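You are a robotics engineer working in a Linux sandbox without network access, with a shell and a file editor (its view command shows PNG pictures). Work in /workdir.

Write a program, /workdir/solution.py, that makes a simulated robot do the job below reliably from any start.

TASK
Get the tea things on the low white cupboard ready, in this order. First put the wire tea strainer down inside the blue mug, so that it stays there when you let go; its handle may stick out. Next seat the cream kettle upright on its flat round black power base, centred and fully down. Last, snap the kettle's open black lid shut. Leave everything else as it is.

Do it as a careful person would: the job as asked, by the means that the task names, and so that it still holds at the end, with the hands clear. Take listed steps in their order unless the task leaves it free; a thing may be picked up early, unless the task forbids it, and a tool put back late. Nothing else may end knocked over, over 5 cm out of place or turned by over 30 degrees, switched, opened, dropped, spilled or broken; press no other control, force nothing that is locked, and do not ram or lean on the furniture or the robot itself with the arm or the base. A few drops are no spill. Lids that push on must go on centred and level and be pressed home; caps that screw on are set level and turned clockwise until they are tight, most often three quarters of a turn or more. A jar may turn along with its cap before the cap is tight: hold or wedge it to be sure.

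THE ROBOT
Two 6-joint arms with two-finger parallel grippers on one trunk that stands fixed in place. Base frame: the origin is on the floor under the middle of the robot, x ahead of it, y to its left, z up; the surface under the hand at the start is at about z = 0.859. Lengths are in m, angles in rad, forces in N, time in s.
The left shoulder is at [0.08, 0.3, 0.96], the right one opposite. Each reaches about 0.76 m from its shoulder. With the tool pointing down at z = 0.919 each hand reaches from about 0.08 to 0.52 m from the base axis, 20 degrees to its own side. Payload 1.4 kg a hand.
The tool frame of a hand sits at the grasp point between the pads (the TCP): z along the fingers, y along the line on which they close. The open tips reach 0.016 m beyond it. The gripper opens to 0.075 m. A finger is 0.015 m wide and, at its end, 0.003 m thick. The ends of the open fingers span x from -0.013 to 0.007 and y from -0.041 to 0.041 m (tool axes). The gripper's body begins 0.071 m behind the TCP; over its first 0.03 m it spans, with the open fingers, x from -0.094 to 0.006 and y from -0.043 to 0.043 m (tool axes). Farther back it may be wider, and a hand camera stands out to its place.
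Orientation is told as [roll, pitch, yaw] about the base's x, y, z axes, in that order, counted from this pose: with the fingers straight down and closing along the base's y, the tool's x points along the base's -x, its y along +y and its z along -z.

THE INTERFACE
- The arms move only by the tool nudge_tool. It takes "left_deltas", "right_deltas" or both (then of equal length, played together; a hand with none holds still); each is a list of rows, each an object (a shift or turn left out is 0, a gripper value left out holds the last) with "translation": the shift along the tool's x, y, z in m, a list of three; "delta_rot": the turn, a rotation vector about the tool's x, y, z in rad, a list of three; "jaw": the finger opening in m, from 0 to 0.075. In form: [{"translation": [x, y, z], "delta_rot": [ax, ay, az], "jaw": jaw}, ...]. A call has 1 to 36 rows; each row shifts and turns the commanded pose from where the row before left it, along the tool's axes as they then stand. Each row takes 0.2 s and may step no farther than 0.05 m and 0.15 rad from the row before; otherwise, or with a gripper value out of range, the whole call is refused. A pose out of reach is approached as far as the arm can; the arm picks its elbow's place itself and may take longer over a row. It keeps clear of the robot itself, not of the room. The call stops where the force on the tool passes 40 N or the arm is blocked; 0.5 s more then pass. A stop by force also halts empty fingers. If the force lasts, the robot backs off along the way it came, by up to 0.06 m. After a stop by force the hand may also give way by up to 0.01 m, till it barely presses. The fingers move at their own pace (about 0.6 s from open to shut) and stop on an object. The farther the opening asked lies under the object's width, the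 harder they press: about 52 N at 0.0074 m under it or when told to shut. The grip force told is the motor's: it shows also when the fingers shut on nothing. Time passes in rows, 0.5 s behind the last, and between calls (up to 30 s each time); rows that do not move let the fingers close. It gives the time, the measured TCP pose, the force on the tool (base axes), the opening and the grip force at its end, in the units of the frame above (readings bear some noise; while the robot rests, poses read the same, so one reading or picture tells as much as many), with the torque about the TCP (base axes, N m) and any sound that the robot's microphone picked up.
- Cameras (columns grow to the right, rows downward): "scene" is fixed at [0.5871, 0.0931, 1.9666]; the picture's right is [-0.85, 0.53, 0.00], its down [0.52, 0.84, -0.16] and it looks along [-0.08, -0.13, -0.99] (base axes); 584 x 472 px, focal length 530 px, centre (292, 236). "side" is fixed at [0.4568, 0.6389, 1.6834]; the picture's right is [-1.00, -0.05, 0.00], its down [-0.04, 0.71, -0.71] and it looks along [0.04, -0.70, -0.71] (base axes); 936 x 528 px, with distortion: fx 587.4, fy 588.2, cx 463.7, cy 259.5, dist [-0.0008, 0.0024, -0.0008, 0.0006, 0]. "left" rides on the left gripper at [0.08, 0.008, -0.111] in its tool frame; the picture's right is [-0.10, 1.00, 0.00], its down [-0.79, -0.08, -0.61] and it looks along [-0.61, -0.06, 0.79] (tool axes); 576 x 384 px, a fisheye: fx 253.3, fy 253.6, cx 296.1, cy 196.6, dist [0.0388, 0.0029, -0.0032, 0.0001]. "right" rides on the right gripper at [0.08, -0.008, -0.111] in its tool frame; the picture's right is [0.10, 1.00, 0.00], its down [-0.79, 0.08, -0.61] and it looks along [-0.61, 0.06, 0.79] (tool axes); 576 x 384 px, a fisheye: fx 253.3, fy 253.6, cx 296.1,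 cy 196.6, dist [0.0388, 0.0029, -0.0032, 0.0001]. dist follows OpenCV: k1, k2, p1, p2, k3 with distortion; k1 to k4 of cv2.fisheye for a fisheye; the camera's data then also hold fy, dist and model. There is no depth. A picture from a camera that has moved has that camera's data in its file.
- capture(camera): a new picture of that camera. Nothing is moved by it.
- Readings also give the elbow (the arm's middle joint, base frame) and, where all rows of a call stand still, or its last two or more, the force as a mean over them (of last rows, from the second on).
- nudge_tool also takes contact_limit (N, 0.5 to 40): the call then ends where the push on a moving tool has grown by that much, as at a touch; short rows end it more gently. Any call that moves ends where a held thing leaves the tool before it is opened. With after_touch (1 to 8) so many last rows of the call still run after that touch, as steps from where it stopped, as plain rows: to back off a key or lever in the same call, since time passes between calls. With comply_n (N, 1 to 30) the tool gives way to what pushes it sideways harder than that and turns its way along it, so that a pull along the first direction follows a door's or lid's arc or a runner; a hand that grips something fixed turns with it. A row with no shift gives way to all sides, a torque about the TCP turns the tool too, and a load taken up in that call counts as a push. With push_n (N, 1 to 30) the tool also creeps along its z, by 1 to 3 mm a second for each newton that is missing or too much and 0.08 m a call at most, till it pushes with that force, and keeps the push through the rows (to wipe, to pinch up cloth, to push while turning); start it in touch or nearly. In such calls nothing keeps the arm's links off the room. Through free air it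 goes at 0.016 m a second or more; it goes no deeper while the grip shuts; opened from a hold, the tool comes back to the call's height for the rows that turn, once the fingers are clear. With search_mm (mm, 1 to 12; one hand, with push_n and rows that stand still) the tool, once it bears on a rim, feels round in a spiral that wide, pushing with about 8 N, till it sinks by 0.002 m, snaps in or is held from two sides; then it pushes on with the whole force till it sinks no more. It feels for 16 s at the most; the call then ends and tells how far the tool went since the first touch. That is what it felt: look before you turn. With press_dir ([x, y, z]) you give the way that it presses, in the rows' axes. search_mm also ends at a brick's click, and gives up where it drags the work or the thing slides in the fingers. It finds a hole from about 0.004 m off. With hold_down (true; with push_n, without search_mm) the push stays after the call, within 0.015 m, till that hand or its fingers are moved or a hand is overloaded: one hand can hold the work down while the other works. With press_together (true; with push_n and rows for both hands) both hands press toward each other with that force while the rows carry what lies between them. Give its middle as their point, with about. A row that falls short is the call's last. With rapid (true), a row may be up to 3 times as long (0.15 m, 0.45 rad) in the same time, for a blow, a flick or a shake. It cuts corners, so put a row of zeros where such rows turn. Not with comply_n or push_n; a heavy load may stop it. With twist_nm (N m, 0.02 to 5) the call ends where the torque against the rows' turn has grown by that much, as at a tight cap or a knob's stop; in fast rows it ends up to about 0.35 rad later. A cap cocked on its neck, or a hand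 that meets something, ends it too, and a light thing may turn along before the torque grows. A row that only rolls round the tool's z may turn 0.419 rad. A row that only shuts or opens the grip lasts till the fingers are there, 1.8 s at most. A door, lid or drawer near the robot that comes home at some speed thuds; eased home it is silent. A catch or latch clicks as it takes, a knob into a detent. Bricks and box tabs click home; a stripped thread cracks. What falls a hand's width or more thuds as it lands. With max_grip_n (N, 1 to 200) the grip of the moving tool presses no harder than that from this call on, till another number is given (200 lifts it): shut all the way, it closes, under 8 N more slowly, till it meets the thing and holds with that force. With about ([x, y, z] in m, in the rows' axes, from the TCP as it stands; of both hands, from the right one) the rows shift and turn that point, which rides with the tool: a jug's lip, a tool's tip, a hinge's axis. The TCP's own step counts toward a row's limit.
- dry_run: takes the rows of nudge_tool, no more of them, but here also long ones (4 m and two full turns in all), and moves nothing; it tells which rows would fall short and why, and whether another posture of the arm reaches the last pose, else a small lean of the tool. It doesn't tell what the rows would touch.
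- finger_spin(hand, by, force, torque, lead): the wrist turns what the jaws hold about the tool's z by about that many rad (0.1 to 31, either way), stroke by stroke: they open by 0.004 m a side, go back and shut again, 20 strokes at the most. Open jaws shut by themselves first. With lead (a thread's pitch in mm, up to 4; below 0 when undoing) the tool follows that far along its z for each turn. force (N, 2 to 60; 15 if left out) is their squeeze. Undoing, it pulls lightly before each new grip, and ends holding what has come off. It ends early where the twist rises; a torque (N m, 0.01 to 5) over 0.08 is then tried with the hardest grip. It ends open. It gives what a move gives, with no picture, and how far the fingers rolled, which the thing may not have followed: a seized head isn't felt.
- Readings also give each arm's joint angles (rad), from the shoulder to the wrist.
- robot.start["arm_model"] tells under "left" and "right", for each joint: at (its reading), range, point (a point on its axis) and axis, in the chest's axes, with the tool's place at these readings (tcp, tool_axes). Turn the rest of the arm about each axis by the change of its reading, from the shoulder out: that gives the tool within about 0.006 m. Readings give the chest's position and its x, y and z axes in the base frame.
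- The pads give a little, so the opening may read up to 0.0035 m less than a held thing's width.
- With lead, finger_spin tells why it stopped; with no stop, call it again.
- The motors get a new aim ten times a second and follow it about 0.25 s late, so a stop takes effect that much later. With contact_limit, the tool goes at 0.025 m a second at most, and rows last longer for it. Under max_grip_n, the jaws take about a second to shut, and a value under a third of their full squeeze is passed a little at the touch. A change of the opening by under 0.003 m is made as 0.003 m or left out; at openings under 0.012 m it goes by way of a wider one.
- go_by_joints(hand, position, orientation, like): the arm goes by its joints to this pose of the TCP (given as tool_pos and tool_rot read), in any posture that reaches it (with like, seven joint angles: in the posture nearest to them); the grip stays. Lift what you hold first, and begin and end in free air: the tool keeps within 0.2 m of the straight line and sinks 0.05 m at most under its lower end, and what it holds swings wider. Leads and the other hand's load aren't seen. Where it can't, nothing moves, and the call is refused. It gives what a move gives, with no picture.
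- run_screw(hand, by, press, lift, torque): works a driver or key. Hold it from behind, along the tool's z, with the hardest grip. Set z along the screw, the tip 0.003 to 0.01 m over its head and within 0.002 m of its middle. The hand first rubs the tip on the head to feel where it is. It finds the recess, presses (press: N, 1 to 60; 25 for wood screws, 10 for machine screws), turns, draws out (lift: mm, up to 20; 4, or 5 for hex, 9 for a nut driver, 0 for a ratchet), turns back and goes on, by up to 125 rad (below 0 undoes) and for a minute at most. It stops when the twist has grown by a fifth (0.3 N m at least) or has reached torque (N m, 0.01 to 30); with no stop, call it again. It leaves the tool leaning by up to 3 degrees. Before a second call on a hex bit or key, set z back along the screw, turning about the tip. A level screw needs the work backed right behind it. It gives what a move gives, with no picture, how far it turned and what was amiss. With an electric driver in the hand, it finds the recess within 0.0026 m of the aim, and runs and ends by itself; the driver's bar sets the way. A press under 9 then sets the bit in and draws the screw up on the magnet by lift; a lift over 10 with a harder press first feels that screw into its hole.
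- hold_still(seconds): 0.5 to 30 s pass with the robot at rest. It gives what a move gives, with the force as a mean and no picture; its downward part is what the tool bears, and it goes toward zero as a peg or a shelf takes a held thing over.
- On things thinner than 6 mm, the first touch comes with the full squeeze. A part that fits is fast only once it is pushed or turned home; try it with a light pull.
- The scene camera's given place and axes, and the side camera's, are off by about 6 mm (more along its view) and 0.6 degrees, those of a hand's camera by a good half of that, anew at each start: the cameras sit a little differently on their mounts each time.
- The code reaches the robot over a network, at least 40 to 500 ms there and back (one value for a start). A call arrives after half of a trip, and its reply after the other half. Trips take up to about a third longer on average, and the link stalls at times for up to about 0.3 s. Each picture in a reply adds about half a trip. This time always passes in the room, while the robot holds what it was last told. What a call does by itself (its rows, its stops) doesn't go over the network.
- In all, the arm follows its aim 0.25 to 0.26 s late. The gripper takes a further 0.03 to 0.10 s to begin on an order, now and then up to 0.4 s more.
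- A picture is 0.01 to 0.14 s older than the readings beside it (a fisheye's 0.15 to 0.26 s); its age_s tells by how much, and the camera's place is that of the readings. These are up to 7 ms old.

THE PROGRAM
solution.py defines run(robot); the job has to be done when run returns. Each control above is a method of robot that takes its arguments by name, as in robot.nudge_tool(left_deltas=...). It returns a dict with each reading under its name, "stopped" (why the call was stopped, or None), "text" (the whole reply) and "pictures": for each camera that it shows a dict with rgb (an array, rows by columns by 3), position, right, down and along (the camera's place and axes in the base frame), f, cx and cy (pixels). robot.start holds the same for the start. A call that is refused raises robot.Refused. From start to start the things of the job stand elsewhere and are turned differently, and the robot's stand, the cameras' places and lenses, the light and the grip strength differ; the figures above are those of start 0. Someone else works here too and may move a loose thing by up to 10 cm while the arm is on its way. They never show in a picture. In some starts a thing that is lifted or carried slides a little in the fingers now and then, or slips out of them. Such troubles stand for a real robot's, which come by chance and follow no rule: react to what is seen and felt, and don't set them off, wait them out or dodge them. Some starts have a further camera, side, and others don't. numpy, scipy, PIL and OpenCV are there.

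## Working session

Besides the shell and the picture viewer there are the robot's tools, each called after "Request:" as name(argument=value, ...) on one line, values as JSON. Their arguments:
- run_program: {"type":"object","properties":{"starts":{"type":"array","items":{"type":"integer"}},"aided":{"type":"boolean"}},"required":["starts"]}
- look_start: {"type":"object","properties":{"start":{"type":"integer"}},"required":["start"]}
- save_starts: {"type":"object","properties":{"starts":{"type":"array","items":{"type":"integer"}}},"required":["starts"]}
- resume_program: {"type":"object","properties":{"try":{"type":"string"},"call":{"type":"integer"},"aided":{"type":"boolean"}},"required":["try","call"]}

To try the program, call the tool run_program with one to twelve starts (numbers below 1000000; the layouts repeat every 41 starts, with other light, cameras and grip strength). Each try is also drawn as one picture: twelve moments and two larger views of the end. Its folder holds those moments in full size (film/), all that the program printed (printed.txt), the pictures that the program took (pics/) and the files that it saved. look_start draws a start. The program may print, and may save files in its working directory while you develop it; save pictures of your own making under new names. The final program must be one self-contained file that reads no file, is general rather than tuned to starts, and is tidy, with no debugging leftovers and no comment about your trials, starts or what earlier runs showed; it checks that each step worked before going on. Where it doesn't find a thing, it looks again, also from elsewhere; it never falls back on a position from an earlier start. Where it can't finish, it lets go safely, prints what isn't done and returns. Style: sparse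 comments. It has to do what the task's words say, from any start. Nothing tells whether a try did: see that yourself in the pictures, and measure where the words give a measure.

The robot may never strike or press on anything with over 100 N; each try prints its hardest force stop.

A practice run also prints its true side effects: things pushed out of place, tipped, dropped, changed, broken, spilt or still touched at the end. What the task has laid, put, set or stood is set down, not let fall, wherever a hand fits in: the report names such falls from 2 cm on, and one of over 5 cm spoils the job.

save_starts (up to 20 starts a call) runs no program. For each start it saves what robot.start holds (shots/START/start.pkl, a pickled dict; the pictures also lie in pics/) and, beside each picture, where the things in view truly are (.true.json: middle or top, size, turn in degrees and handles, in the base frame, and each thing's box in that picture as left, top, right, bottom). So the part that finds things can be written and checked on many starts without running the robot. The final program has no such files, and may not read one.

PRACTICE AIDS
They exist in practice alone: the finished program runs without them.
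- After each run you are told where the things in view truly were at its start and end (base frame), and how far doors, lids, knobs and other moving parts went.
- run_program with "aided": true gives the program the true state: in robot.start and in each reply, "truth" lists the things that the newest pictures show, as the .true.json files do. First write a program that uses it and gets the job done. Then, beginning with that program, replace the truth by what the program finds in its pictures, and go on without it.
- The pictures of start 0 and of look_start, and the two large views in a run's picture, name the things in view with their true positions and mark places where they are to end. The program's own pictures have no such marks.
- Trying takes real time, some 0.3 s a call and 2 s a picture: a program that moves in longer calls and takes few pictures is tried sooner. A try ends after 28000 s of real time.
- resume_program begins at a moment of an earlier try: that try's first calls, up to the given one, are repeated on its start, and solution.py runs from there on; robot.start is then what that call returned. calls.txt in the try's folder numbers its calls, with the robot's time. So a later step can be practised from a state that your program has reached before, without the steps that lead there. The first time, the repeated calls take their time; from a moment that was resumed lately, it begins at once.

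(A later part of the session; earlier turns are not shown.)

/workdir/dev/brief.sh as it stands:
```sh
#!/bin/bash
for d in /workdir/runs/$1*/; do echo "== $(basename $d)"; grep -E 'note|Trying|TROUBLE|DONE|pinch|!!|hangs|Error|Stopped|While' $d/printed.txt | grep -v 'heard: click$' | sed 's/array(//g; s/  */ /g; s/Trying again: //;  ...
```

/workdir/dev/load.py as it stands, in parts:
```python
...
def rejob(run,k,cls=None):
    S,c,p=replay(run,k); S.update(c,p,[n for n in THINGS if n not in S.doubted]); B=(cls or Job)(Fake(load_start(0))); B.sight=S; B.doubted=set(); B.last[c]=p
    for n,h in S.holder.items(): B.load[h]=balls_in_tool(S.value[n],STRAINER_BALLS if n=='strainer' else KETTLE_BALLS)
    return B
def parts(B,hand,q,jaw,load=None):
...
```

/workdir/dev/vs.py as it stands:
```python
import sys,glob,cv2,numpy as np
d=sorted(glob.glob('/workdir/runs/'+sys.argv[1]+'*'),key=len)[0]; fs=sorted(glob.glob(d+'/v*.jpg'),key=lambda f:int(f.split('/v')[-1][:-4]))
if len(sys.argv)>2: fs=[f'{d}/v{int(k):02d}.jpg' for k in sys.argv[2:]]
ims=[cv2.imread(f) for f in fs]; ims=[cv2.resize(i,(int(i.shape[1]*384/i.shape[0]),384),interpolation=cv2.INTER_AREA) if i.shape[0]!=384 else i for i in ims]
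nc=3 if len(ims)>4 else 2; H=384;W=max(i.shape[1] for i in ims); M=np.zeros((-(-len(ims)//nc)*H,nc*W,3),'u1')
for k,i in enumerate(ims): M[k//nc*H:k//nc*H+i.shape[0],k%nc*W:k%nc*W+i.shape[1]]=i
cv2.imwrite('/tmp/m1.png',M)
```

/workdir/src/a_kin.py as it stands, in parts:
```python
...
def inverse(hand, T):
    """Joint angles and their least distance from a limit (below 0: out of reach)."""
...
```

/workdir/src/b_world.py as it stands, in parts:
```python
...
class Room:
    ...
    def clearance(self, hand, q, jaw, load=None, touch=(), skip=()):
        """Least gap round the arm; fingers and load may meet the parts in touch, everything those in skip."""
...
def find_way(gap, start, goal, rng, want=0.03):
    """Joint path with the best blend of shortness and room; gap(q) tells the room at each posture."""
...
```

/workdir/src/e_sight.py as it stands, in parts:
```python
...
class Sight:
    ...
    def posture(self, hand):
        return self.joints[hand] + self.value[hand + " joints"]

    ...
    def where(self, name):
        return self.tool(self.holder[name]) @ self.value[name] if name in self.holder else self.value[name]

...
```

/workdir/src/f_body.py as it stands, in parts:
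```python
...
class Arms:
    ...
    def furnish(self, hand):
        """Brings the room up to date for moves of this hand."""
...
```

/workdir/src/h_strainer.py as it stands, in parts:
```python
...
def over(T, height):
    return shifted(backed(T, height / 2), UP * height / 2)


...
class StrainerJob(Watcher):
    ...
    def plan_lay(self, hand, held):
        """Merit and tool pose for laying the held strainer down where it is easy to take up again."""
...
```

```bash
cd /workdir; dev/brief.sh 061 62 22
```

```text
== 061_start13
 pinch right [0.08 1.45 0. 3.14]|the strainer isn't where it was.| pinch right [0.08 1.6 0. 3.14]|staged drop.| match 0.83 yaw -162 tilt 2 [1.0, 0.81]| TRUE judged False [0.045 0.015 0.096] -160.0 14| pinch right [0.07 2.5 0. 3.14]| TRUE judged False [-0.12 -0.113 0.024] 90.0 3| pinch right [ 0.07 1.75 -0.34 3.14]| !! stopped in row 15 (right hand): the held thing left the to|the right hand was stopped: stopped in row 15 (right hand): th| TRUE judged False [-0.053 0.012 0.024] 92.0 3| pinch right part [-0.001 0.033] [0. 1.45 0. 3.14]| TRUE judged False [-0.096 0.062 0.024] 99.0 3| pinch right [ 0.07 1.45 -0.17 3.14]| TRUE judged True [ 0.021 -0.004 0.089] -177.0 85|DONE
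== 061_start17
 pinch right [0.08 1.6 0. 3.14]| !! heard: thud|staged drop.| TRUE judged False [-0.066 -0.046 0.065] -177.0 48|can't find the strainer.| TRUE judged False [-0.066 -0.046 0.065] -177.0 48|TROUBLE not found twice
== 061_start19
 pinch right [0.08 1.75 0. 3.14]|the strainer isn't where it was.| pinch right [0.07 2.05 0.17 3.14]| TRUE judged False [-0.136 -0.029 0.024] -89.0 3| pinch right [0.09 1.9 0. 3.14]| !! heard: thud|staged drop.| TRUE judged False [-0.043 -0.07 0.024] 151.0 3| pinch right part [0.028 0.019] [0. 1.45 0. 0. ]| TRUE judged False [-0.144 -0.191 0.024] 87.0 3| pinch right [0.08 1.45 0. 3.14]| TRUE judged True [0.015 0.007 0.097] -153.0 76|DONE
== 061_start20
 pinch right [0.08 1.6 0. 3.14]| !! heard: thud|staged drop.| TRUE judged False [ 0.064 -0.054 0.024] -162.0 3|the strainer is out of reach.| TRUE judged False [ 0.064 -0.054 0.024] -162.0 3|the strainer is out of reach.| TRUE judged False [ 0.064 -0.054 0.024] -162.0 3|the strainer is out of reach.| TRUE judged False [ 0.064 -0.054 0.024] -162.0 3|the strainer is out of reach.| TRUE judged False [ 0.064 -0.054 0.024] -162.0 3|the strainer is out of reach.| TRUE judged False [ 0.064 -0.054 0.024] -162.0 3|the strainer is out of reach.| TRUE judged False [ 0.064 -0.054 0.024] -162.0 3|the strainer is out of reach.| TRUE judged False [ 0.064 -0.054 0.024] -162.0 3|TROUBLE enough
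== 061_start21
 pinch right [0.08 1.75 0. 3.14]| !! heard: thud|staged drop.| TRUE judged False [-0.015 0.049 0.024] 177.0 3| pinch right part [0.045 0. ] [0. 2.2 0. 3.14]|the strainer doesn't lie as it seemed to.| TRUE judged False [-0.015 0.049 0.024] 177.0 3| pinch right part [-0.001 -0.033] [0. 2.35 0. 3.14]| !! stopped in row 9 (right hand): the held thing left the too|the right hand was stopped: stopped in row 9 (right hand): the| TRUE judged False [-0.063 0.193 0.024] 173.0 3| pinch left [0.09 1.45 0. 3.14]|the strainer doesn't lie as it seemed to.| TRUE judged False [-0.063 0.193 0.024] 173.0 3| pinch left [0.08 1.3 0. 3.14]|the strainer isn't in the fingers.| TRUE judged False [-0.063 0.193 0.024] 173.0 3| pinch right [ 0.07 2.35 -0.17 3.14]| TRUE judged False [-0.053 0.13 0.024] 161.0 3| pinch right [0.08 1.6 0. 3.14]| TRUE judged True [0.013 0.002 0.094] -172.0 80|DONE
== 061_start9
 pinch right [0.08 1.45 0. 3.14]| !! heard: thud|staged drop.| TRUE judged False [-0.064 0.027 0.024] -150.0 3| pinch right [0.08 1.6 0. 3.14]|no free way for the right hand.| TRUE judged False [-0.064 0.027 0.024] -150.0 3| pinch right [0.08 1.75 0. 3.14]|no free way for the right hand.| TRUE judged False [-0.064 0.027 0.024] -150.0 3| pinch right part [0.045 0. ] [0. 1.6 0. 0. ]|the strainer isn't in the fingers.| TRUE judged False [-0.064 0.027 0.024] -150.0 3| pinch right part [0.045 0. ] [0. 1.75 0. 3.14]|the strainer doesn't lie as it seemed to.| TRUE judged False [-0.064 0.027 0.024] -150.0 3| pinch right part [0.028 0.019] [0. 1.9 0. 3.14]|no free way for the right hand.| TRUE judged False [-0.159 0.31 0.024] -162.0 3| pinch left part [0.045 0. ] [0. 1.9 0. 3.14]|the strainer doesn't lie as it seemed to.| TRUE judged False [-0.159 0.31 0.024] -162.0 3
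```

```bash
cd /workdir && export OMP_NUM_THREADS=1 && grep -a -E "^[0-9]+ t|pinch|Trying|!!" runs/061_start21/printed.txt | cut -c1-120 | sed -n 10,26p; echo; grep -a -E "^[0-9]+ t|pinch|Trying|!!" runs/061_start9/printed.txt | cut -c1-120 | sed -n 10,62p | grep -v "s find"
```

```text
11 t75 s find  DOUBT strainer
12 t75 s find  DOUBT strainer
13 t75 s find  DOUBT strainer
14 t75 s find  DOUBT strainer
15 t109 r find  DOUBT strainer
16 t109 r find  DOUBT strainer
17 t137 l find  DOUBT strainer
18 t137 l find  DOUBT strainer
19 t155 s find  DOUBT strainer
20 t155 s find 
   pinch right part [0.045 0.   ] [0.   2.2  0.   3.14]
21 t180 r check_lie 
Trying again: the strainer doesn't lie as it seemed to.
22 t187 s strainer_is_in 
   pinch right part [-0.001 -0.033] [0.   2.35 0.   3.14]
23 t194 r check_lie st61/7
24 t199 r pick_strainer 

15 t110 r find ba100/3 DOUBT strainer
16 t110 r find ba100/3 DOUBT strainer
17 t138 l find  DOUBT strainer
18 t138 l find  DOUBT strainer
   pinch right [0.08 1.6  0.   3.14]
21 t184 r check_lie st51/7
Trying again: no free way for the right hand.
22 t195 s strainer_is_in st50/2
   pinch right [0.08 1.75 0.   3.14]
23 t203 r check_lie st56/7
Trying again: no free way for the right hand.
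24 t209 s strainer_is_in st39/2
   pinch right part [0.045 0.   ] [0.  1.6 0.  0. ]
25 t218 r check_lie st55/7
26 t223 r pick_strainer 
27 t229 r pick_strainer 
Trying again: the strainer isn't in the fingers.
28 t245 s strainer_is_in  DOUBT strainer
33 t282 r find ba100/3 DOUBT strainer
34 t282 r find ba100/3 DOUBT strainer
35 t305 l find  DOUBT strainer
36 t305 l find  DOUBT strainer
   pinch right part [0.045 0.   ] [0.   1.75 0.   3.14]
39 t348 r check_lie 
Trying again: the strainer doesn't lie as it seemed to.
40 t360 s strainer_is_in 
   pinch right part [0.028 0.019] [0.   1.9  0.   3.14]
41 t370 r check_lie ba100/3 bl54/2
42 t374 r pick_strainer ba100/3
43 t381 r pick_strainer ba100/2
44 t389 r pick_strainer ba100/2 st77/5 j1.8 in[-6 31  4]
Trying again: no free way for the right hand.
45 t418 s strainer_is_in  DOUBT kettle strainer base
   pinch left part [0.045 0.   ] [0.   1.9  0.   3.14]
48 t446 l check_lie ba100/2
Trying again: the strainer doesn't lie as it seemed to.
49 t453 s strainer_is_in ke43/8 ba88/5
   pinch left part [ 0.015 -0.03 ] [0.   1.45 0.   3.14]
50 t460 l check_lie ba97/2
```

```bash
cd /workdir && export OMP_NUM_THREADS=1 && grep -a -E "^[0-9]+ t|pinch|Trying|!!" runs/061_start21/printed.txt | cut -c1-120 | sed -n 27,32p; cat > /tmp/h2.py <<'P'
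import sys; sys.path[:0]=['/workdir/dev']
from load import *
for run,k in (('061_start9',44),('061_start21',26)):
    B=rejob(run,k); hand='right'
    if 'strainer' not in B.sight.holder: print('not held'); continue
    B.furnish(hand); q=B.sight.posture(hand)
    print(run,parts(B,hand,q,0.003,B.load[hand]),'without load',parts(B,hand,q,0.003), 'front',B.room.front, B.sight.where('strainer')[:3,3])
    m,T=B.plan_lay(hand,B.sight.value['strainer']); print('lay',m,(T@B.sight.value['strainer'])[:3,3])
    for want in (0.03,0.015):
        path=find_way(lambda q:B.room.clearance(hand,q,0.003,B.load[hand]),q,inverse(hand,over(T,0.04))[0],B.rng,want)
        if path is None: print(want,'none'); continue
        g=B.room.clearance(hand,path,0.003,B.load[hand]); print(want,(g[::2]*1e3).round()); print(parts(B,hand,path[g.argmin()],0.003,B.load[hand]))
P
python /tmp/h2.py; python dev/vs.py 061_start9 43 44 45 ; cp /tmp/m1.png /tmp/a1.png; python dev/vs.py 061_start21 25 26 27 ; python -c "
import cv2,numpy as np
a,b=cv2.imread('/tmp/a1.png'),cv2.imread('/tmp/m1.png')
r=lambda m:np.hstack([m[:384],m[384:,:576]])
cv2.imwrite('/tmp/m1.png',np.vstack([r(a),r(b)]))"
```

```text
25 t202 r pick_strainer ke49/4
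26 t209 r pick_strainer st75/6 DOUBT mug j3.2 in[  0 -33   6]
27 t215 s put_strainer_i st40/2 DOUBT mug j3.2 in[ -1 -33   8]
28 t215 s put_strainer_i st59/2 j3.2 in[ -1 -33   8]
  !! stopped in row 9 (right hand): the held thing left the tool; the commanded pose is now the measured one
Trying again: the right hand was stopped: stopped in row 9 (right hand): the held thing left the tool; the commanded pos
061_start9 {'room': (0.131, 0.0), 'table': 0.007, 'kettle': (-0.033, 49.0)} without load {'room': (0.131, 0.0), 'table': 0.053} front 0.32125675905880724 [ 0.4445 -0.0639  0.9178]
lay 0.6742942367878566 [ 0.3591 -0.1149  0.895 ]
0.03 [-40. -30.  -1.  28.  29.  29.  30.  32.  31.]
{'room': (0.134, 0.0), 'table': 0.012, 'kettle': (-0.036, 49.0), 'strainer': (-0.04, 46.0)}
0.015 [-40. -34. -10.  -8.  -9. -16. -15.  -6.   9.  25.  39.  55.  45.  29.  47.  60.  46.  21.  20.  35.  39.  33.  31.]
{'room': (0.134, 0.0), 'table': 0.013, 'kettle': (-0.035, 49.0), 'strainer': (-0.04, 46.0)}
061_start21 {'room': (0.097, 15.0), 'table': 0.03, 'kettle': (-0.059, 50.0), 'kettle handle': (0.028, 49.0), 'mug': (0.019, 46.0)} without load {'room': (0.097, 15.0), 'table': 0.062} front 0.3178692744754995 [ 0.398  -0.1341  0.9291]
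lay 0.882 [0.3698 0.1181 0.895 ]
0.03 [-58. -21. -15. -14. -27. -24.  -8.   7.  24.  30.  30.]
{'room': (0.094, 15.0), 'table': 0.03, 'kettle': (-0.058, 50.0), 'kettle handle': (0.012, 49.0), 'strainer': (-0.042, 46.0)}
0.015 [-54. -39. -29. -31. -37. -32. -27. -35. -39. -39. -25. -10.   2.  18.  30.]
{'room': (0.097, 15.0), 'table': 0.021, 'kettle': (-0.054, 49.0), 'kettle handle': (0.027, 49.0), 'mug': (0.016, 46.0), 'strainer': (-0.05, 46.0)}
```

View /tmp/m1.png

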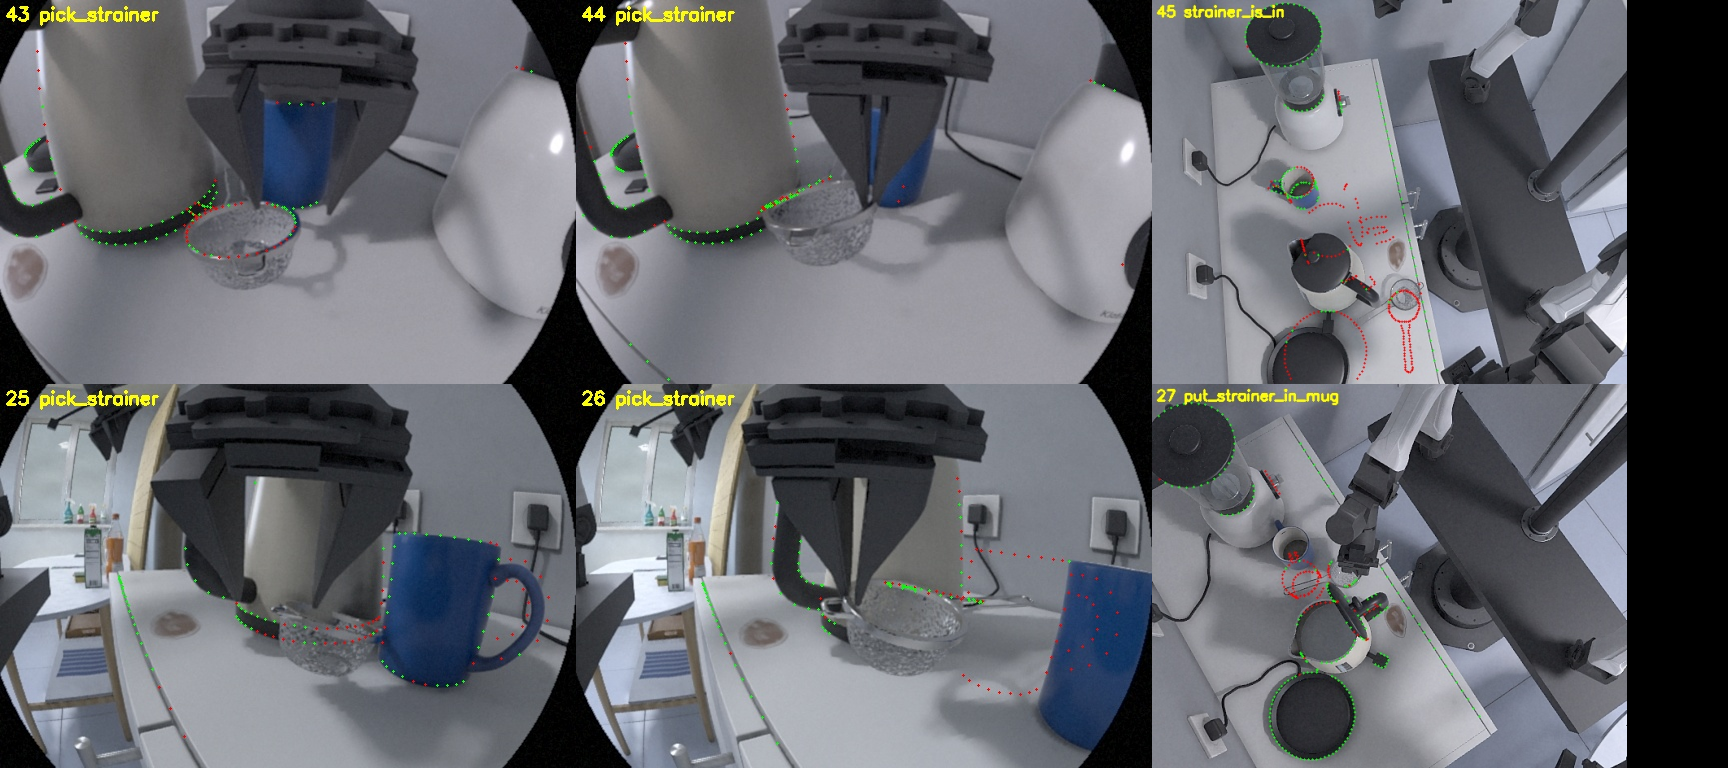

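```bash
cd /workdir; wc -l src/*.py; cat src/a_kin.py src/b_world.py
```

```text
   146 src/a_kin.py
   133 src/b_world.py
   163 src/c_shapes.py
   148 src/d_picture.py
   408 src/e_sight.py
   150 src/f_body.py
   110 src/g_look.py
   307 src/h_strainer.py
   344 src/i_kettle.py
    88 src/j_lid.py
    34 src/k_job.py
    11 src/z_run.py
  2042 total
import cv2
import numpy as np
from scipy.spatial.transform import Rotation

TABLE = 0.86
UP = np.array([0.0, 0.0, 1.0])
SIDE = {"left": 1, "right": -1}

# ---------------------------------------------------------------- geometry


def unit(v):
    v = np.asarray(v, float)
    return v / np.maximum(np.linalg.norm(v, axis=-1, keepdims=True), 1e-9)


def turn(vector):
    return Rotation.from_rotvec(vector).as_matrix()


def turn_of(matrix):
    return Rotation.from_matrix(matrix).as_rotvec()


def heading(angle):
    angle = np.asarray(angle, float)
    return np.stack([np.cos(angle), np.sin(angle), 0 * angle], -1)


def wrap(angle):
    return (angle + np.pi) % (2 * np.pi) - np.pi


def pose(position, axes):
    position, axes = np.asarray(position, float), np.asarray(axes, float)
    T = np.zeros(np.broadcast_shapes(position.shape[:-1], axes.shape[:-2]) + (4, 4))
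    T[..., :3, :3], T[..., :3, 3], T[..., 3, 3] = axes, position, 1
    return T


def place(T, points):
    return np.asarray(points, float) @ np.swapaxes(T[..., :3, :3], -1, -2) + T[..., None, :3, 3]


def spot(T, point):
    return T[..., :3, :3] @ np.asarray(point, float) + T[..., :3, 3]


def shifted(T, vector):
    return pose(T[..., :3, 3] + vector, T[..., :3, :3])


def backed(T, distance):
    return shifted(T, -distance * T[..., :3, 2])


def standing(x, y, yaw=0.0):
    return pose([x, y, TABLE], turn(UP * yaw))


def combinations(*choices):
    return [grid.ravel() for grid in np.meshgrid(*choices, indexing="ij")]


def tool_axes(yaw, dip, roll=0.0):
    """Fingers point along the heading yaw, dip below level; with no roll the camera hangs below."""
    yaw, dip, roll = np.broadcast_arrays(yaw, dip, roll)
    c, s = np.cos(dip)[..., None], np.sin(dip)[..., None]
    z = heading(yaw) * c - UP * s
    x = -heading(yaw) * s - UP * c
    x = x * np.cos(roll)[..., None] + np.cross(z, x) * np.sin(roll)[..., None]
    return np.stack([x, np.cross(z, x), z], -1)


def between(A, B, step=0.03, angle=0.1):
    """Poses on the straight way from A (left out) to B."""
    w, d = turn_of(A[:3, :3].T @ B[:3, :3]), B[:3, 3] - A[:3, 3]
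    n = max(1, int(np.ceil(max(np.linalg.norm(d) / step, np.linalg.norm(w) / angle))))
    k = np.arange(1, n + 1)[:, None] / n
    return pose(A[:3, 3] + k * d, A[:3, :3] @ turn(k * w))


# ---------------------------------------------------------------- arm kinematics

UPPER, FORE, WRIST, ELBOW_KINK = 0.264, 0.2523, 0.074, 0.24
WRIST_IN_TOOL = np.array([-0.044, 0.0, -0.1663])
FINGERS_DOWN = np.diag([-1.0, 1.0, -1.0])
Q_LOW = np.array([-2.0, -1.53, 0.40, -1.535, -1.535, -2.059])
Q_HIGH = np.array([2.0, 2.05, 3.05, 1.535, 1.535, 2.059])


def arm_root(hand):
    return np.array([0.06, 0.3 * SIDE[hand], 0.96])


def forward(hand, q):
    """Tool pose, and shoulder, elbow, wrist pitch joint, wrist centre and wrist motor direction."""
    q = np.moveaxis(np.asarray(q, float), -1, 0)
    out, across = heading(q[0]), heading(q[0] + np.pi / 2)

    def ray(a):
        return out * np.sin(a)[..., None] + UP * np.cos(a)[..., None]

    pitch = q[1] + q[2] + q[3]
    shoulder = arm_root(hand) + 0.02 * out
    elbow = shoulder + UPPER * ray(q[1])
    knuckle = elbow + FORE * ray(q[1] + q[2] - ELBOW_KINK)
    wrist = knuckle + WRIST * ray(pitch)
    z = ray(pitch) * np.cos(q[4])[..., None] + across * np.sin(q[4])[..., None]
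    x0 = ray(pitch + np.pi / 2)
    x = x0 * np.cos(q[5])[..., None] + np.cross(z, x0) * np.sin(q[5])[..., None]
    axes = np.stack([x, np.cross(z, x), z], -1)
    return pose(wrist - axes @ WRIST_IN_TOOL, axes), (shoulder, elbow, knuckle, wrist, -x0)


def inverse(hand, T):
    """Joint angles and their least distance from a limit (below 0: out of reach)."""
    x, z = T[..., :3, 0], T[..., :3, 2]
    w = spot(T, WRIST_IN_TOOL) - arm_root(hand)
    yaw = np.arctan2(w[..., 1], w[..., 0])
    out = heading(yaw)
    pitch = np.arctan2((z * out).sum(-1), z[..., 2]) % (2 * np.pi)
    swing = np.arcsin(np.clip((z * heading(yaw + np.pi / 2)).sum(-1), -1, 1))
    x0 = out * np.cos(pitch)[..., None] - UP * np.sin(pitch)[..., None]
    roll = np.arctan2((np.cross(x0, x) * z).sum(-1), (x0 * x).sum(-1))
    r = np.hypot(w[..., 0], w[..., 1]) - 0.02 - WRIST * np.sin(pitch)
    h = w[..., 2] - WRIST * np.cos(pitch)
    bend = np.arccos(np.clip((r * r + h * h - UPPER**2 - FORE**2) / (2 * UPPER * FORE), -1, 1))
    lift = np.arctan2(r, h) - np.arctan2(FORE * np.sin(bend), UPPER + FORE * np.cos(bend))
    q = np.stack([yaw, lift, bend + ELBOW_KINK, pitch - lift - bend - ELBOW_KINK, swing, roll], -1)
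    return q, np.minimum(q - Q_LOW, Q_HIGH - q).min(-1)


def read_pose(reply, hand):
    axes = Rotation.from_euler("xyz", reply[hand + "_tool_rot"]).as_matrix() @ FINGERS_DOWN
    return pose(reply[hand + "_tool_pos"], axes)


def rows_along(start, path):
    rows = []
    for A, B in zip([start, *path[:-1]], path):
        step = np.linalg.inv(A) @ B
        rows.append({"translation": step[:3, 3].tolist(), "delta_rot": turn_of(step[:3, :3]).tolist()})
    return rows


# ---------------------------------------------------------------- keeping clear


def _hand_balls():
    balls = [(0.0, 0.0, -0.12, 0.010), (0.03, 0.0, -0.12, 0.010), (0.055, 0.0, -0.12, 0.010), (0.087, 0.0, -0.12, 0.022)]
    balls += [(x, y, -0.086, 0.019) for x in (-0.078, -0.044, -0.01) for y in (-0.028, 0.0, 0.028)]
    balls += [(-0.044, 0.0, z, 0.033) for z in (-0.115, -0.14, -0.166)]
    return np.array(balls)


HAND_BALLS = _hand_balls()
FINGER_BALLS = np.array([(-0.002, 0.002, 0.011, 0.005), (-0.004, 0.003, -0.002, 0.008), (-0.008, 0.006, -0.018, 0.011),
                         (-0.005, 0.009, -0.036, 0.012), (-0.022, 0.006, -0.036, 0.011), (-0.008, 0.012, -0.056, 0.015),
                         (-0.036, 0.01, -0.056, 0.013), (-0.06, 0.006, -0.061, 0.010), (-0.083, 0.006, -0.064, 0.010)])


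def robot_balls(hand, q, jaw, load=None):
    """Centres and radii of balls round the arm, then the fingers, then what is carried."""
    T, (shoulder, elbow, knuckle, wrist, motor) = forward(hand, q)
    arm = [(shoulder + (elbow - shoulder) * k, 0.04) for k in (0.5, 0.75, 1)]
    arm += [(elbow + (knuckle - elbow) * k, 0.045) for k in (0.17, 0.34, 0.5, 0.67, 0.84, 1)]
    arm += [((knuckle + wrist) / 2, 0.038), (wrist + 0.04 * motor, 0.037), (wrist + 0.07 * motor, 0.038)]
    finger = FINGER_BALLS + [0, jaw / 2, 0, 0]
    tool = np.vstack([HAND_BALLS, finger, finger * [1, -1, 1, 1]] + ([] if load is None else [load]))
    centres = np.concatenate([np.stack([c for c, _ in arm], -2), place(T, tool[:, :3])], -2)
    return centres, np.r_[[r for _, r in arm], tool[:, 3]]


FIRST_FINGER_BALL = 12 + len(HAND_BALLS)


def from_can(p, radius, low, high, at=(0.0, 0.0)):
    side = np.hypot(p[..., 0] - at[0], p[..., 1] - at[1]) - radius
    over = np.maximum(p[..., 2] - high, low - p[..., 2])
    return np.hypot(np.maximum(side, 0), np.maximum(over, 0)) + np.minimum(np.maximum(side, over), 0)


def from_bar(p, a, b, radius):
    a, d = np.asarray(a, float), np.subtract(b, a)
    k = np.clip((p - a) @ d / (d @ d), 0, 1)
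    return np.linalg.norm(p - a - k[..., None] * d, axis=-1) - radius


def from_part(name, p):
    """Distance of points, given in a thing's own frame, from one of its parts."""
    if name == "kettle":
        body = from_can(p, np.interp(p[..., 2], [0.05, 0.2], [0.079, 0.064]), 0, 0.2)
        spout = from_bar(p, (-0.05, 0, 0.17), (-0.07, 0, 0.19), 0.012)
        switch = from_bar(p, (0.035, -0.06, 0.024), (0.058, -0.1, 0.024), 0.016)
        return np.min([body, spout, switch], 0)
    if name == "kettle handle":
        corners = [(0.06, 0, 0.176), (0.122, 0, 0.172), (0.126, 0, 0.05), (0.07, 0, 0.04)]
        return np.min([from_bar(p, a, b, 0.013) for a, b in zip(corners, corners[1:])], 0)
    if name == "kettle lid":
        disc = from_can(p[..., [1, 2, 0]], 0.064, 0.043, 0.07, (0.0, 0.26))
        return np.minimum(disc, from_bar(p, (0.06, 0, 0.263), (0.08, 0, 0.265), 0.013))
    if name == "mug":
        return np.minimum(from_can(p, 0.04, 0, 0.095), from_bar(p, (0.062, 0, 0.035), (0.062, 0, 0.065), 0.016))
    if name == "base":
        return from_can(p, 0.09, 0, 0.026)
    if name == "strainer":
        return np.minimum(from_can(p, 0.038, -0.033, 0.002), from_bar(p, (0.04, 0, 0), (-0.134, 0, 0), 0.008))
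    if name == "blender":
        body = np.minimum(from_can(p, 0.086, 0, 0.14), from_can(p, 0.075, 0, 0.385))
        dial = from_bar(p, (-0.07, 0, 0.085), (-0.082, 0, 0.085), 0.026)
        return np.minimum(np.minimum(body, dial), from_bar(p, (0, -0.105, 0.23), (0, -0.105, 0.33), 0.02))
    raise KeyError(name)


class Room:
    """What the arms have to keep clear of; the poses of things are in the base frame."""

    def __init__(self):
        self.things = {}
        self.front, self.wall = 0.3, 0.9
        self.lid_open = True
        self.bars = []

    def distance(self, p, skip=()):
        gaps = [self.wall - p[..., 0], from_can(p, 0.04, 0, 2.0),
                np.hypot(np.maximum(p[..., 0] - 0.17, 0), np.maximum(p[..., 2] - 0.9, 0))]
        if "table" not in skip:
            gaps.append(p[..., 2] - TABLE)
        for name in ("kettle", "kettle handle", "kettle lid", "mug", "base", "strainer", "blender"):
            T = self.things.get(name.split()[0])
            if T is not None and name not in skip and (self.lid_open or name != "kettle lid"):
                gaps.append(from_part(name, (p - T[:3, 3]) @ T[:3, :3]))
        gaps += [from_bar(p, *bar) for bar in self.bars]
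        return np.min(gaps, 0)

    def clearance(self, hand, q, jaw, load=None, touch=(), skip=()):
        """Least gap round the arm; fingers and load may meet the parts in touch, everything those in skip."""
        centres, radii = robot_balls(hand, q, jaw, load)
        n = FIRST_FINGER_BALL
        arm = self.distance(centres[..., :n, :], skip) - radii[:n]
        tips = self.distance(centres[..., n:, :], (*skip, *touch)) - radii[n:]
        gap = np.minimum(arm.min(-1), tips.min(-1))
        # A load is kept over the cupboard.
        return gap if load is None else np.minimum(gap, centres[..., -len(load), 0] - self.front)


def joint_line(a, b, step=0.04):
    n = max(1, int(np.ceil(np.abs(b - a).max() / step)))
    return a + (b - a) * np.arange(1, n + 1)[:, None] / n


def find_way(gap, start, goal, rng, want=0.03):
    """Joint path with the best blend of shortness and room; gap(q) tells the room at each posture."""
    ends = gap(np.stack([start, goal]))

    def rate(stops):
        path = np.vstack([joint_line(a, b) for a, b in zip([start, *stops], [*stops, goal])])
        away = np.stack([np.abs(path - start).max(1), np.abs(path - goal).max(1)], 1)
        need = np.minimum(want, (np.minimum(ends, want) - 0.003 + 0.05 * away).min(1))
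        short = np.maximum(need - gap(path), 0).max()
        return 0.04 * len(path) + 400 * short, short, path

    best, stops = rate([]), []
    for attempt in range(700):
        if best[1] == 0 and (not stops or attempt > 120):
            break
        if stops and attempt % 3:
            trial = [s + rng.normal(0, rng.choice([0.05, 0.2]), 6) for s in stops]
        else:
            shares = np.sort(rng.uniform(0.1, 0.9, rng.integers(1, 3)))
            trial = [start + k * (goal - start) + rng.normal(0, 0.4, 6) for k in shares]
        trial = [np.clip(s, Q_LOW + 0.15, Q_HIGH - 0.15) for s in trial]
        rated = rate(trial)
        if rated[0] < best[0]:
            best, stops = rated, trial
    return best[2] if best[1] < 0.4 * want else None
```

```bash
cd /workdir; cat src/f_body.py src/g_look.py
```

```text
# ---------------------------------------------------------------- moving

STIFFNESS = np.array([80.0, 80.0, 80.0, 10.0, 10.0, 10.0])
SLACK = np.array([0.0025, 0.007, 0.006, 0.005, 0.005, 0.005])
SLACK_PER_NEWTON = np.array([0.0001, 0.0011, 0.0005, 0.0007, 0.0, 0.0])
FLEX_PER_NEWTON = np.array([0.0, 0.0004, 0.0007, 0.0009, 0.0, 0.0])  # The readings don't show this.
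HOME = {hand: pose([0.3, 0.42 * side, 1.12], tool_axes(0.3 * side, 0.9)) for hand, side in SIDE.items()}


class Trouble(Exception):
    pass


class Lost(Trouble):
    """Something isn't as expected, and a new look may put that right."""


def other(hand):
    return "left" if hand == "right" else "right"


def sag(hand, q, point):
    """How far each joint gives for a newton that hangs at a point of the tool."""
    heights = spot(forward(hand, q[..., None, :] + 1e-4 * np.eye(7, 6))[0], point)[..., 2]
    return (heights[..., :6] - heights[..., 6:]) / 1e-4 / STIFFNESS


class Arms:
    """Moves the arms to true poses, allowing for the offsets, the sag and the friction of the joints."""

    def __init__(self, robot):
        self.robot, self.sight, self.room = robot, Sight(), Room()
        self.rng = np.random.default_rng(1)
        self.aim = {hand: read_pose(robot.start, hand) for hand in SIDE}
        self.way = {hand: np.zeros(6) for hand in SIDE}
        self.load = dict.fromkeys(SIDE)
        self.clicks = 0
        self.take(robot.start)

    def take(self, reply):
        self.reply = reply
        self.clicks += "heard: click" in reply.get("text", "")
        self.sight.read(reply)

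    def tool(self, hand):
        return self.sight.tool(hand)

    def lag(self, hand):
        return inverse(hand, self.aim[hand])[0] - self.sight.joints[hand]

    def command(self, hand, q):
        """Sets the joints' aim outright. Unlike rows, this allows the wide lag of a loaded arm."""
        T = forward(hand, np.clip(q, Q_LOW + 0.005, Q_HIGH - 0.005))[0]
        angles = Rotation.from_matrix(T[:3, :3] @ FINGERS_DOWN).as_euler("xyz")
        self.take(self.robot.go_by_joints(hand=hand, position=T[:3, 3].tolist(), orientation=angles.tolist(),
                                          like=list(self.reply[hand + "_joint angles"])))
        self.aim[hand], self.way[hand] = T, np.zeros(6)
        return self.reply["stopped"]

    def follow(self, hand, postures, jaw=None, step=0.03, angle=0.1, **options):
        """Goes through the postures; tells why it stopped early, if it did."""
        sight = self.sight
        before = q = sight.joints[hand]
        way = self.way[hand]
        lag = np.clip(self.lag(hand) - SLACK * way, -0.03, 0.03)
        aims = []
        for wanted in postures - sight.value[hand + " joints"]:
            way = np.where(np.abs(wanted - q) > 7e-4, np.sign(wanted - q), way)
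            aims.append(np.clip(wanted + lag + SLACK * way, Q_LOW, Q_HIGH))
            q = wanted
        poses, path = forward(hand, np.array(aims))[0], [self.aim[hand]]
        for i, T in enumerate(poses):
            if i + 1 == len(poses) or len(between(path[-1], poses[i + 1], step, angle)) > 1:
                path += list(between(path[-1], T, step, angle))
        rows = rows_along(path[0], path[1:])
        if jaw is not None:
            rows[0]["jaw"] = jaw
        for i in range(0, len(rows), 36):
            self.take(self.robot.nudge_tool(**{hand + "_deltas": rows[i:i + 36]}, **options))
            stopped = self.reply["stopped"] or ("out of reach" in self.reply["text"] and "out of reach")
            if stopped:
                self.command(hand, sight.joints[hand])
                return stopped
        stuck = (np.abs(sight.joints[hand] - before) < 4e-4) & (np.abs(q - before) > 7e-4)
        self.aim[hand], self.way[hand] = path[-1], np.where(stuck, 0.4 * way, way)
        return None

    def slide(self, hand, *poses, step=0.015, angle=0.06, **options):
        poses = [self.tool(hand), *poses]
        postures, margin = inverse(hand, np.concatenate([between(A, B, 0.01, 0.05) for A, B in zip(poses, poses[1:])]))
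        if margin.min() < -0.1:
            raise Lost(f"the {hand} hand can't go straight to {poses[-1][:3, 3].round(3)}")
        return self.follow(hand, postures, step=step, angle=angle, **options)

    def settle(self, hand, T, within=0.001, point=(0, 0, 0), tries=4):
        """Goes until a point that rides with the tool is where the pose T puts it; tells how far it is off."""
        for attempt in range(tries + 1):
            now = self.tool(hand)
            miss = np.linalg.norm(spot(now, point) - spot(T, point))
            there = miss < within and np.linalg.norm(pose_change(now, T)[3:]) < 0.01 + 4 * within
            if there or attempt == tries or self.slide(hand, T):
                return miss

    def grip(self, hand, jaw):
        self.take(self.robot.nudge_tool(**{hand + "_deltas": [{"jaw": jaw}]}))

    def furnish(self, hand):
        """Brings the room up to date for moves of this hand."""
        sight, room = self.sight, self.room
        room.things = {name: sight.where(name) for name in THINGS if name in sight.value and sight.holder.get(name) != hand}
        if "blender" in room.things:
            room.front, room.wall = room.things["blender"][0, 3] + np.array([CUPBOARD_FRONT, CUPBOARD_BACK])
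        room.bars = []
        return room

    def ease(self, hand, poses, jaw, room_wanted=0.02, **contacts):
        """For many tool poses: 1 with room to spare round the arm and in its joints, 0 with none."""
        q, margin = inverse(hand, poses)
        offset = self.sight.value[hand + " joints"]
        margin = np.minimum(margin + 0.05, np.minimum(q - offset - Q_LOW, Q_HIGH - q + offset).min(-1))
        result = np.minimum(np.minimum(margin / 0.2, (q[..., 2] - offset[2] - Q_LOW[2]) / 0.4), 1)
        reached = result > 0
        gap = self.room.clearance(hand, q[reached], jaw, **contacts)
        result[reached] = np.minimum(result[reached], gap / room_wanted)
        return result

    def least_ease(self, merit, hand, stages, *limits, **contacts):
        """Lowers each merit to the ease of its poses at these later stages."""
        for poses in stages:
            merit[merit > 0] = np.minimum(merit[merit > 0], self.ease(hand, poses[merit > 0], *limits, **contacts))
        return merit

    def travel(self, hand, T, jaw=None, want=0.03, step=0.04, angle=0.13):
        room, width = self.furnish(hand), max(self.sight.jaw[hand], jaw or 0)
        tool, (shoulder, elbow, knuckle, wrist, _) = forward(other(hand), self.sight.posture(other(hand)))
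        room.bars = [(shoulder, elbow, 0.05), (elbow, knuckle, 0.05), (wrist, tool[:3, 3], 0.1)]
        goal, margin = inverse(hand, T)
        for room_wanted in (want, 0.5 * want) if margin > -0.05 else ():
            path = find_way(lambda q: room.clearance(hand, q, width, self.load[hand]),
                            self.sight.posture(hand), goal, self.rng, room_wanted)
            if path is not None:
                stopped = self.follow(hand, path, jaw, step, angle)
                if stopped:
                    raise Lost(f"the {hand} hand was stopped: {stopped}")
                return
        raise Lost(f"no free way for the {hand} hand")

    def go_home(self, hand):
        if np.linalg.norm(pose_change(self.tool(hand), HOME[hand])[:3]) > 0.04:
            self.travel(hand, HOME[hand])
# ---------------------------------------------------------------- looking

FOUND = {"kettle": 0.42, "mug": 0.38, "base": 0.42, "strainer": 0.55, "blender": 0.33}
LOOKOUTS = (("right", pose([0.33, -0.2, 1.1], tool_axes(0.0, 1.1))), ("left", pose([0.33, 0.22, 1.1], tool_axes(-0.3, 1.1))))


class Watcher(Arms):
    def __init__(self, robot):
        super().__init__(robot)
        self.verdict, self.last = {}, {}
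        self.doubted, self.handled, self.watched = set(THINGS), set(), set(THINGS)
        self.fitted = dict.fromkeys(SIDE, np.zeros(6))

    def picture(self, camera):
        sight = self.sight
        if camera in SIDE:
            self.take(self.robot.hold_still(seconds=0.5))
            # The joints' offsets change with the posture.
            change = np.abs(sight.joints[camera] - self.fitted[camera]).max()
            sight.loosen(camera + " joints", min(change, 1.0) * np.array([0.004, 0.01, 0.012, 0.015, 0.012, 0.012]))
            self.fitted[camera] = sight.joints[camera]
        picture = Picture(self.robot.capture(camera=camera)["pictures"][camera])
        sight.prepare(camera, picture)
        self.last[camera] = picture
        return picture

    def take_in(self, camera, picture):
        """Fits what is known to a picture. What isn't where it was is marked as doubted."""
        sight = self.sight
        for name in THINGS:
            if name not in sight.holder:
                sight.loosen(name, [0.0005, 0.0005, 0, 0, 0, 0.003])
        before, names, widened = sight.state(), [name for name in THINGS if name in self.watched - self.doubted], set()
        while True:
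            self.verdict = sight.update(camera, picture, names, "kettle" in self.handled)
            odd = set()
            for name, (good, share) in self.verdict.items():
                least = 0.72 if name == "kettle" and sight.holder.get(name) == camera else AGREES[name]
                if good < (least + 0.1 * (name not in widened)) * np.interp(share, [0.08, 0.3], [0, 1]):
                    odd.add(name)
            if not odd:
                return
            names = [name for name in names if name not in odd & widened]
            self.doubted |= {name for name in odd & widened if sight.holder.get(name, camera) == camera}
            widened |= odd
            sight.restore(before)
            for name in widened.intersection(names):
                sight.loosen(name, [0.008, 0.008, 0.008, 0.05, 0.2, 0.05] if name in sight.holder else DOUBT[name])

    def look(self, camera, *needed):
        self.take_in(camera, self.picture(camera))
        for name in needed:
            if name in self.doubted:
                raise Lost(f"the {name} isn't where it was")

    def vantage(self, hand, near, *names):
        """A free pose close to near from which the hand's camera sees these things well."""
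        sight, picture = self.sight, self.last.get(hand) or self.picture(hand)
        self.furnish(hand)
        poses, best = sight.now(hand, picture), (-9.0, near)
        for width in (1.0, 0.5, 0.25):
            d = self.rng.normal(size=(400, 6)) * self.rng.uniform(0.3, 1.3, (400, 1)) * width
            draws = pose(best[1][:3, 3] + 0.08 * d[:, :3], best[1][:3, :3] @ turn(0.45 * d[:, 3:]))
            for T in draws[self.ease(hand, draws, sight.jaw[hand], 0.03, load=self.load[hand]) > 0.8][:60]:
                move = T @ np.linalg.inv(poses[hand])
                there = {name: move @ P if name == "camera" or sight.holder.get(name) == hand else P for name, P in poses.items()}
                merit = min(2 * min(sight.in_view(picture, there, name)[1], 0.85)
                            - np.linalg.norm((there["camera"] - there[name])[:3, 3]) for name in names)
                merit -= 0.25 * np.linalg.norm(inverse(hand, T)[0] - inverse(hand, near)[0])
                best = max(best, (merit, T), key=lambda b: b[0])
        return best[1]

    def seek(self, camera, strictness=1.0):
        """Searches a new picture for all that is doubted."""
        sight, picture = self.sight, self.picture(camera)
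        self.take_in(camera, picture)
        for name in ("kettle", "blender", "base", "mug", "strainer"):
            if name not in self.doubted & self.watched or name in sight.holder:
                continue
            doubt = np.array(DOUBT[name])
            if name in self.handled:
                merit, T = (sight.search_kettle if name == "kettle" else sight.search_strainer)(camera, picture)
                doubt = np.maximum(doubt, [0, 0, 0.003, 0.04 if name == "kettle" else 0.1, 0.04, 0])
            else:
                merit, T = sight.search(camera, picture, name, lambda T: T @ LYING if name == "strainer" else T)
            if merit > strictness * FOUND[name] + 0.1 * (name == "strainer" and camera in SIDE):
                sight.put(name, T, doubt)
                self.doubted.discard(name)
        self.take_in(camera, picture)

    def find(self, *needed):
        """Makes sure of these things: from above, then with the arms out of the way, then from nearer by."""
        for attempt in range(3 + len(LOOKOUTS)):
            if not self.doubted.intersection(needed):
                return
            camera = "scene"
            if attempt == 1:
                for hand in SIDE:
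                    if self.load[hand] is None:
                        self.go_home(hand)
            elif 2 <= attempt < 2 + len(LOOKOUTS):
                camera, lookout = LOOKOUTS[attempt - 2]
                if self.load[camera] is not None:
                    continue
                self.travel(camera, lookout)
            self.seek(camera, 1.0 if attempt < 2 + len(LOOKOUTS) else 0.8)
            if camera in SIDE:
                self.go_home(camera)
        if self.doubted.intersection(needed):
            raise Lost(f"can't find the {' or the '.join(self.doubted.intersection(needed))}")
```

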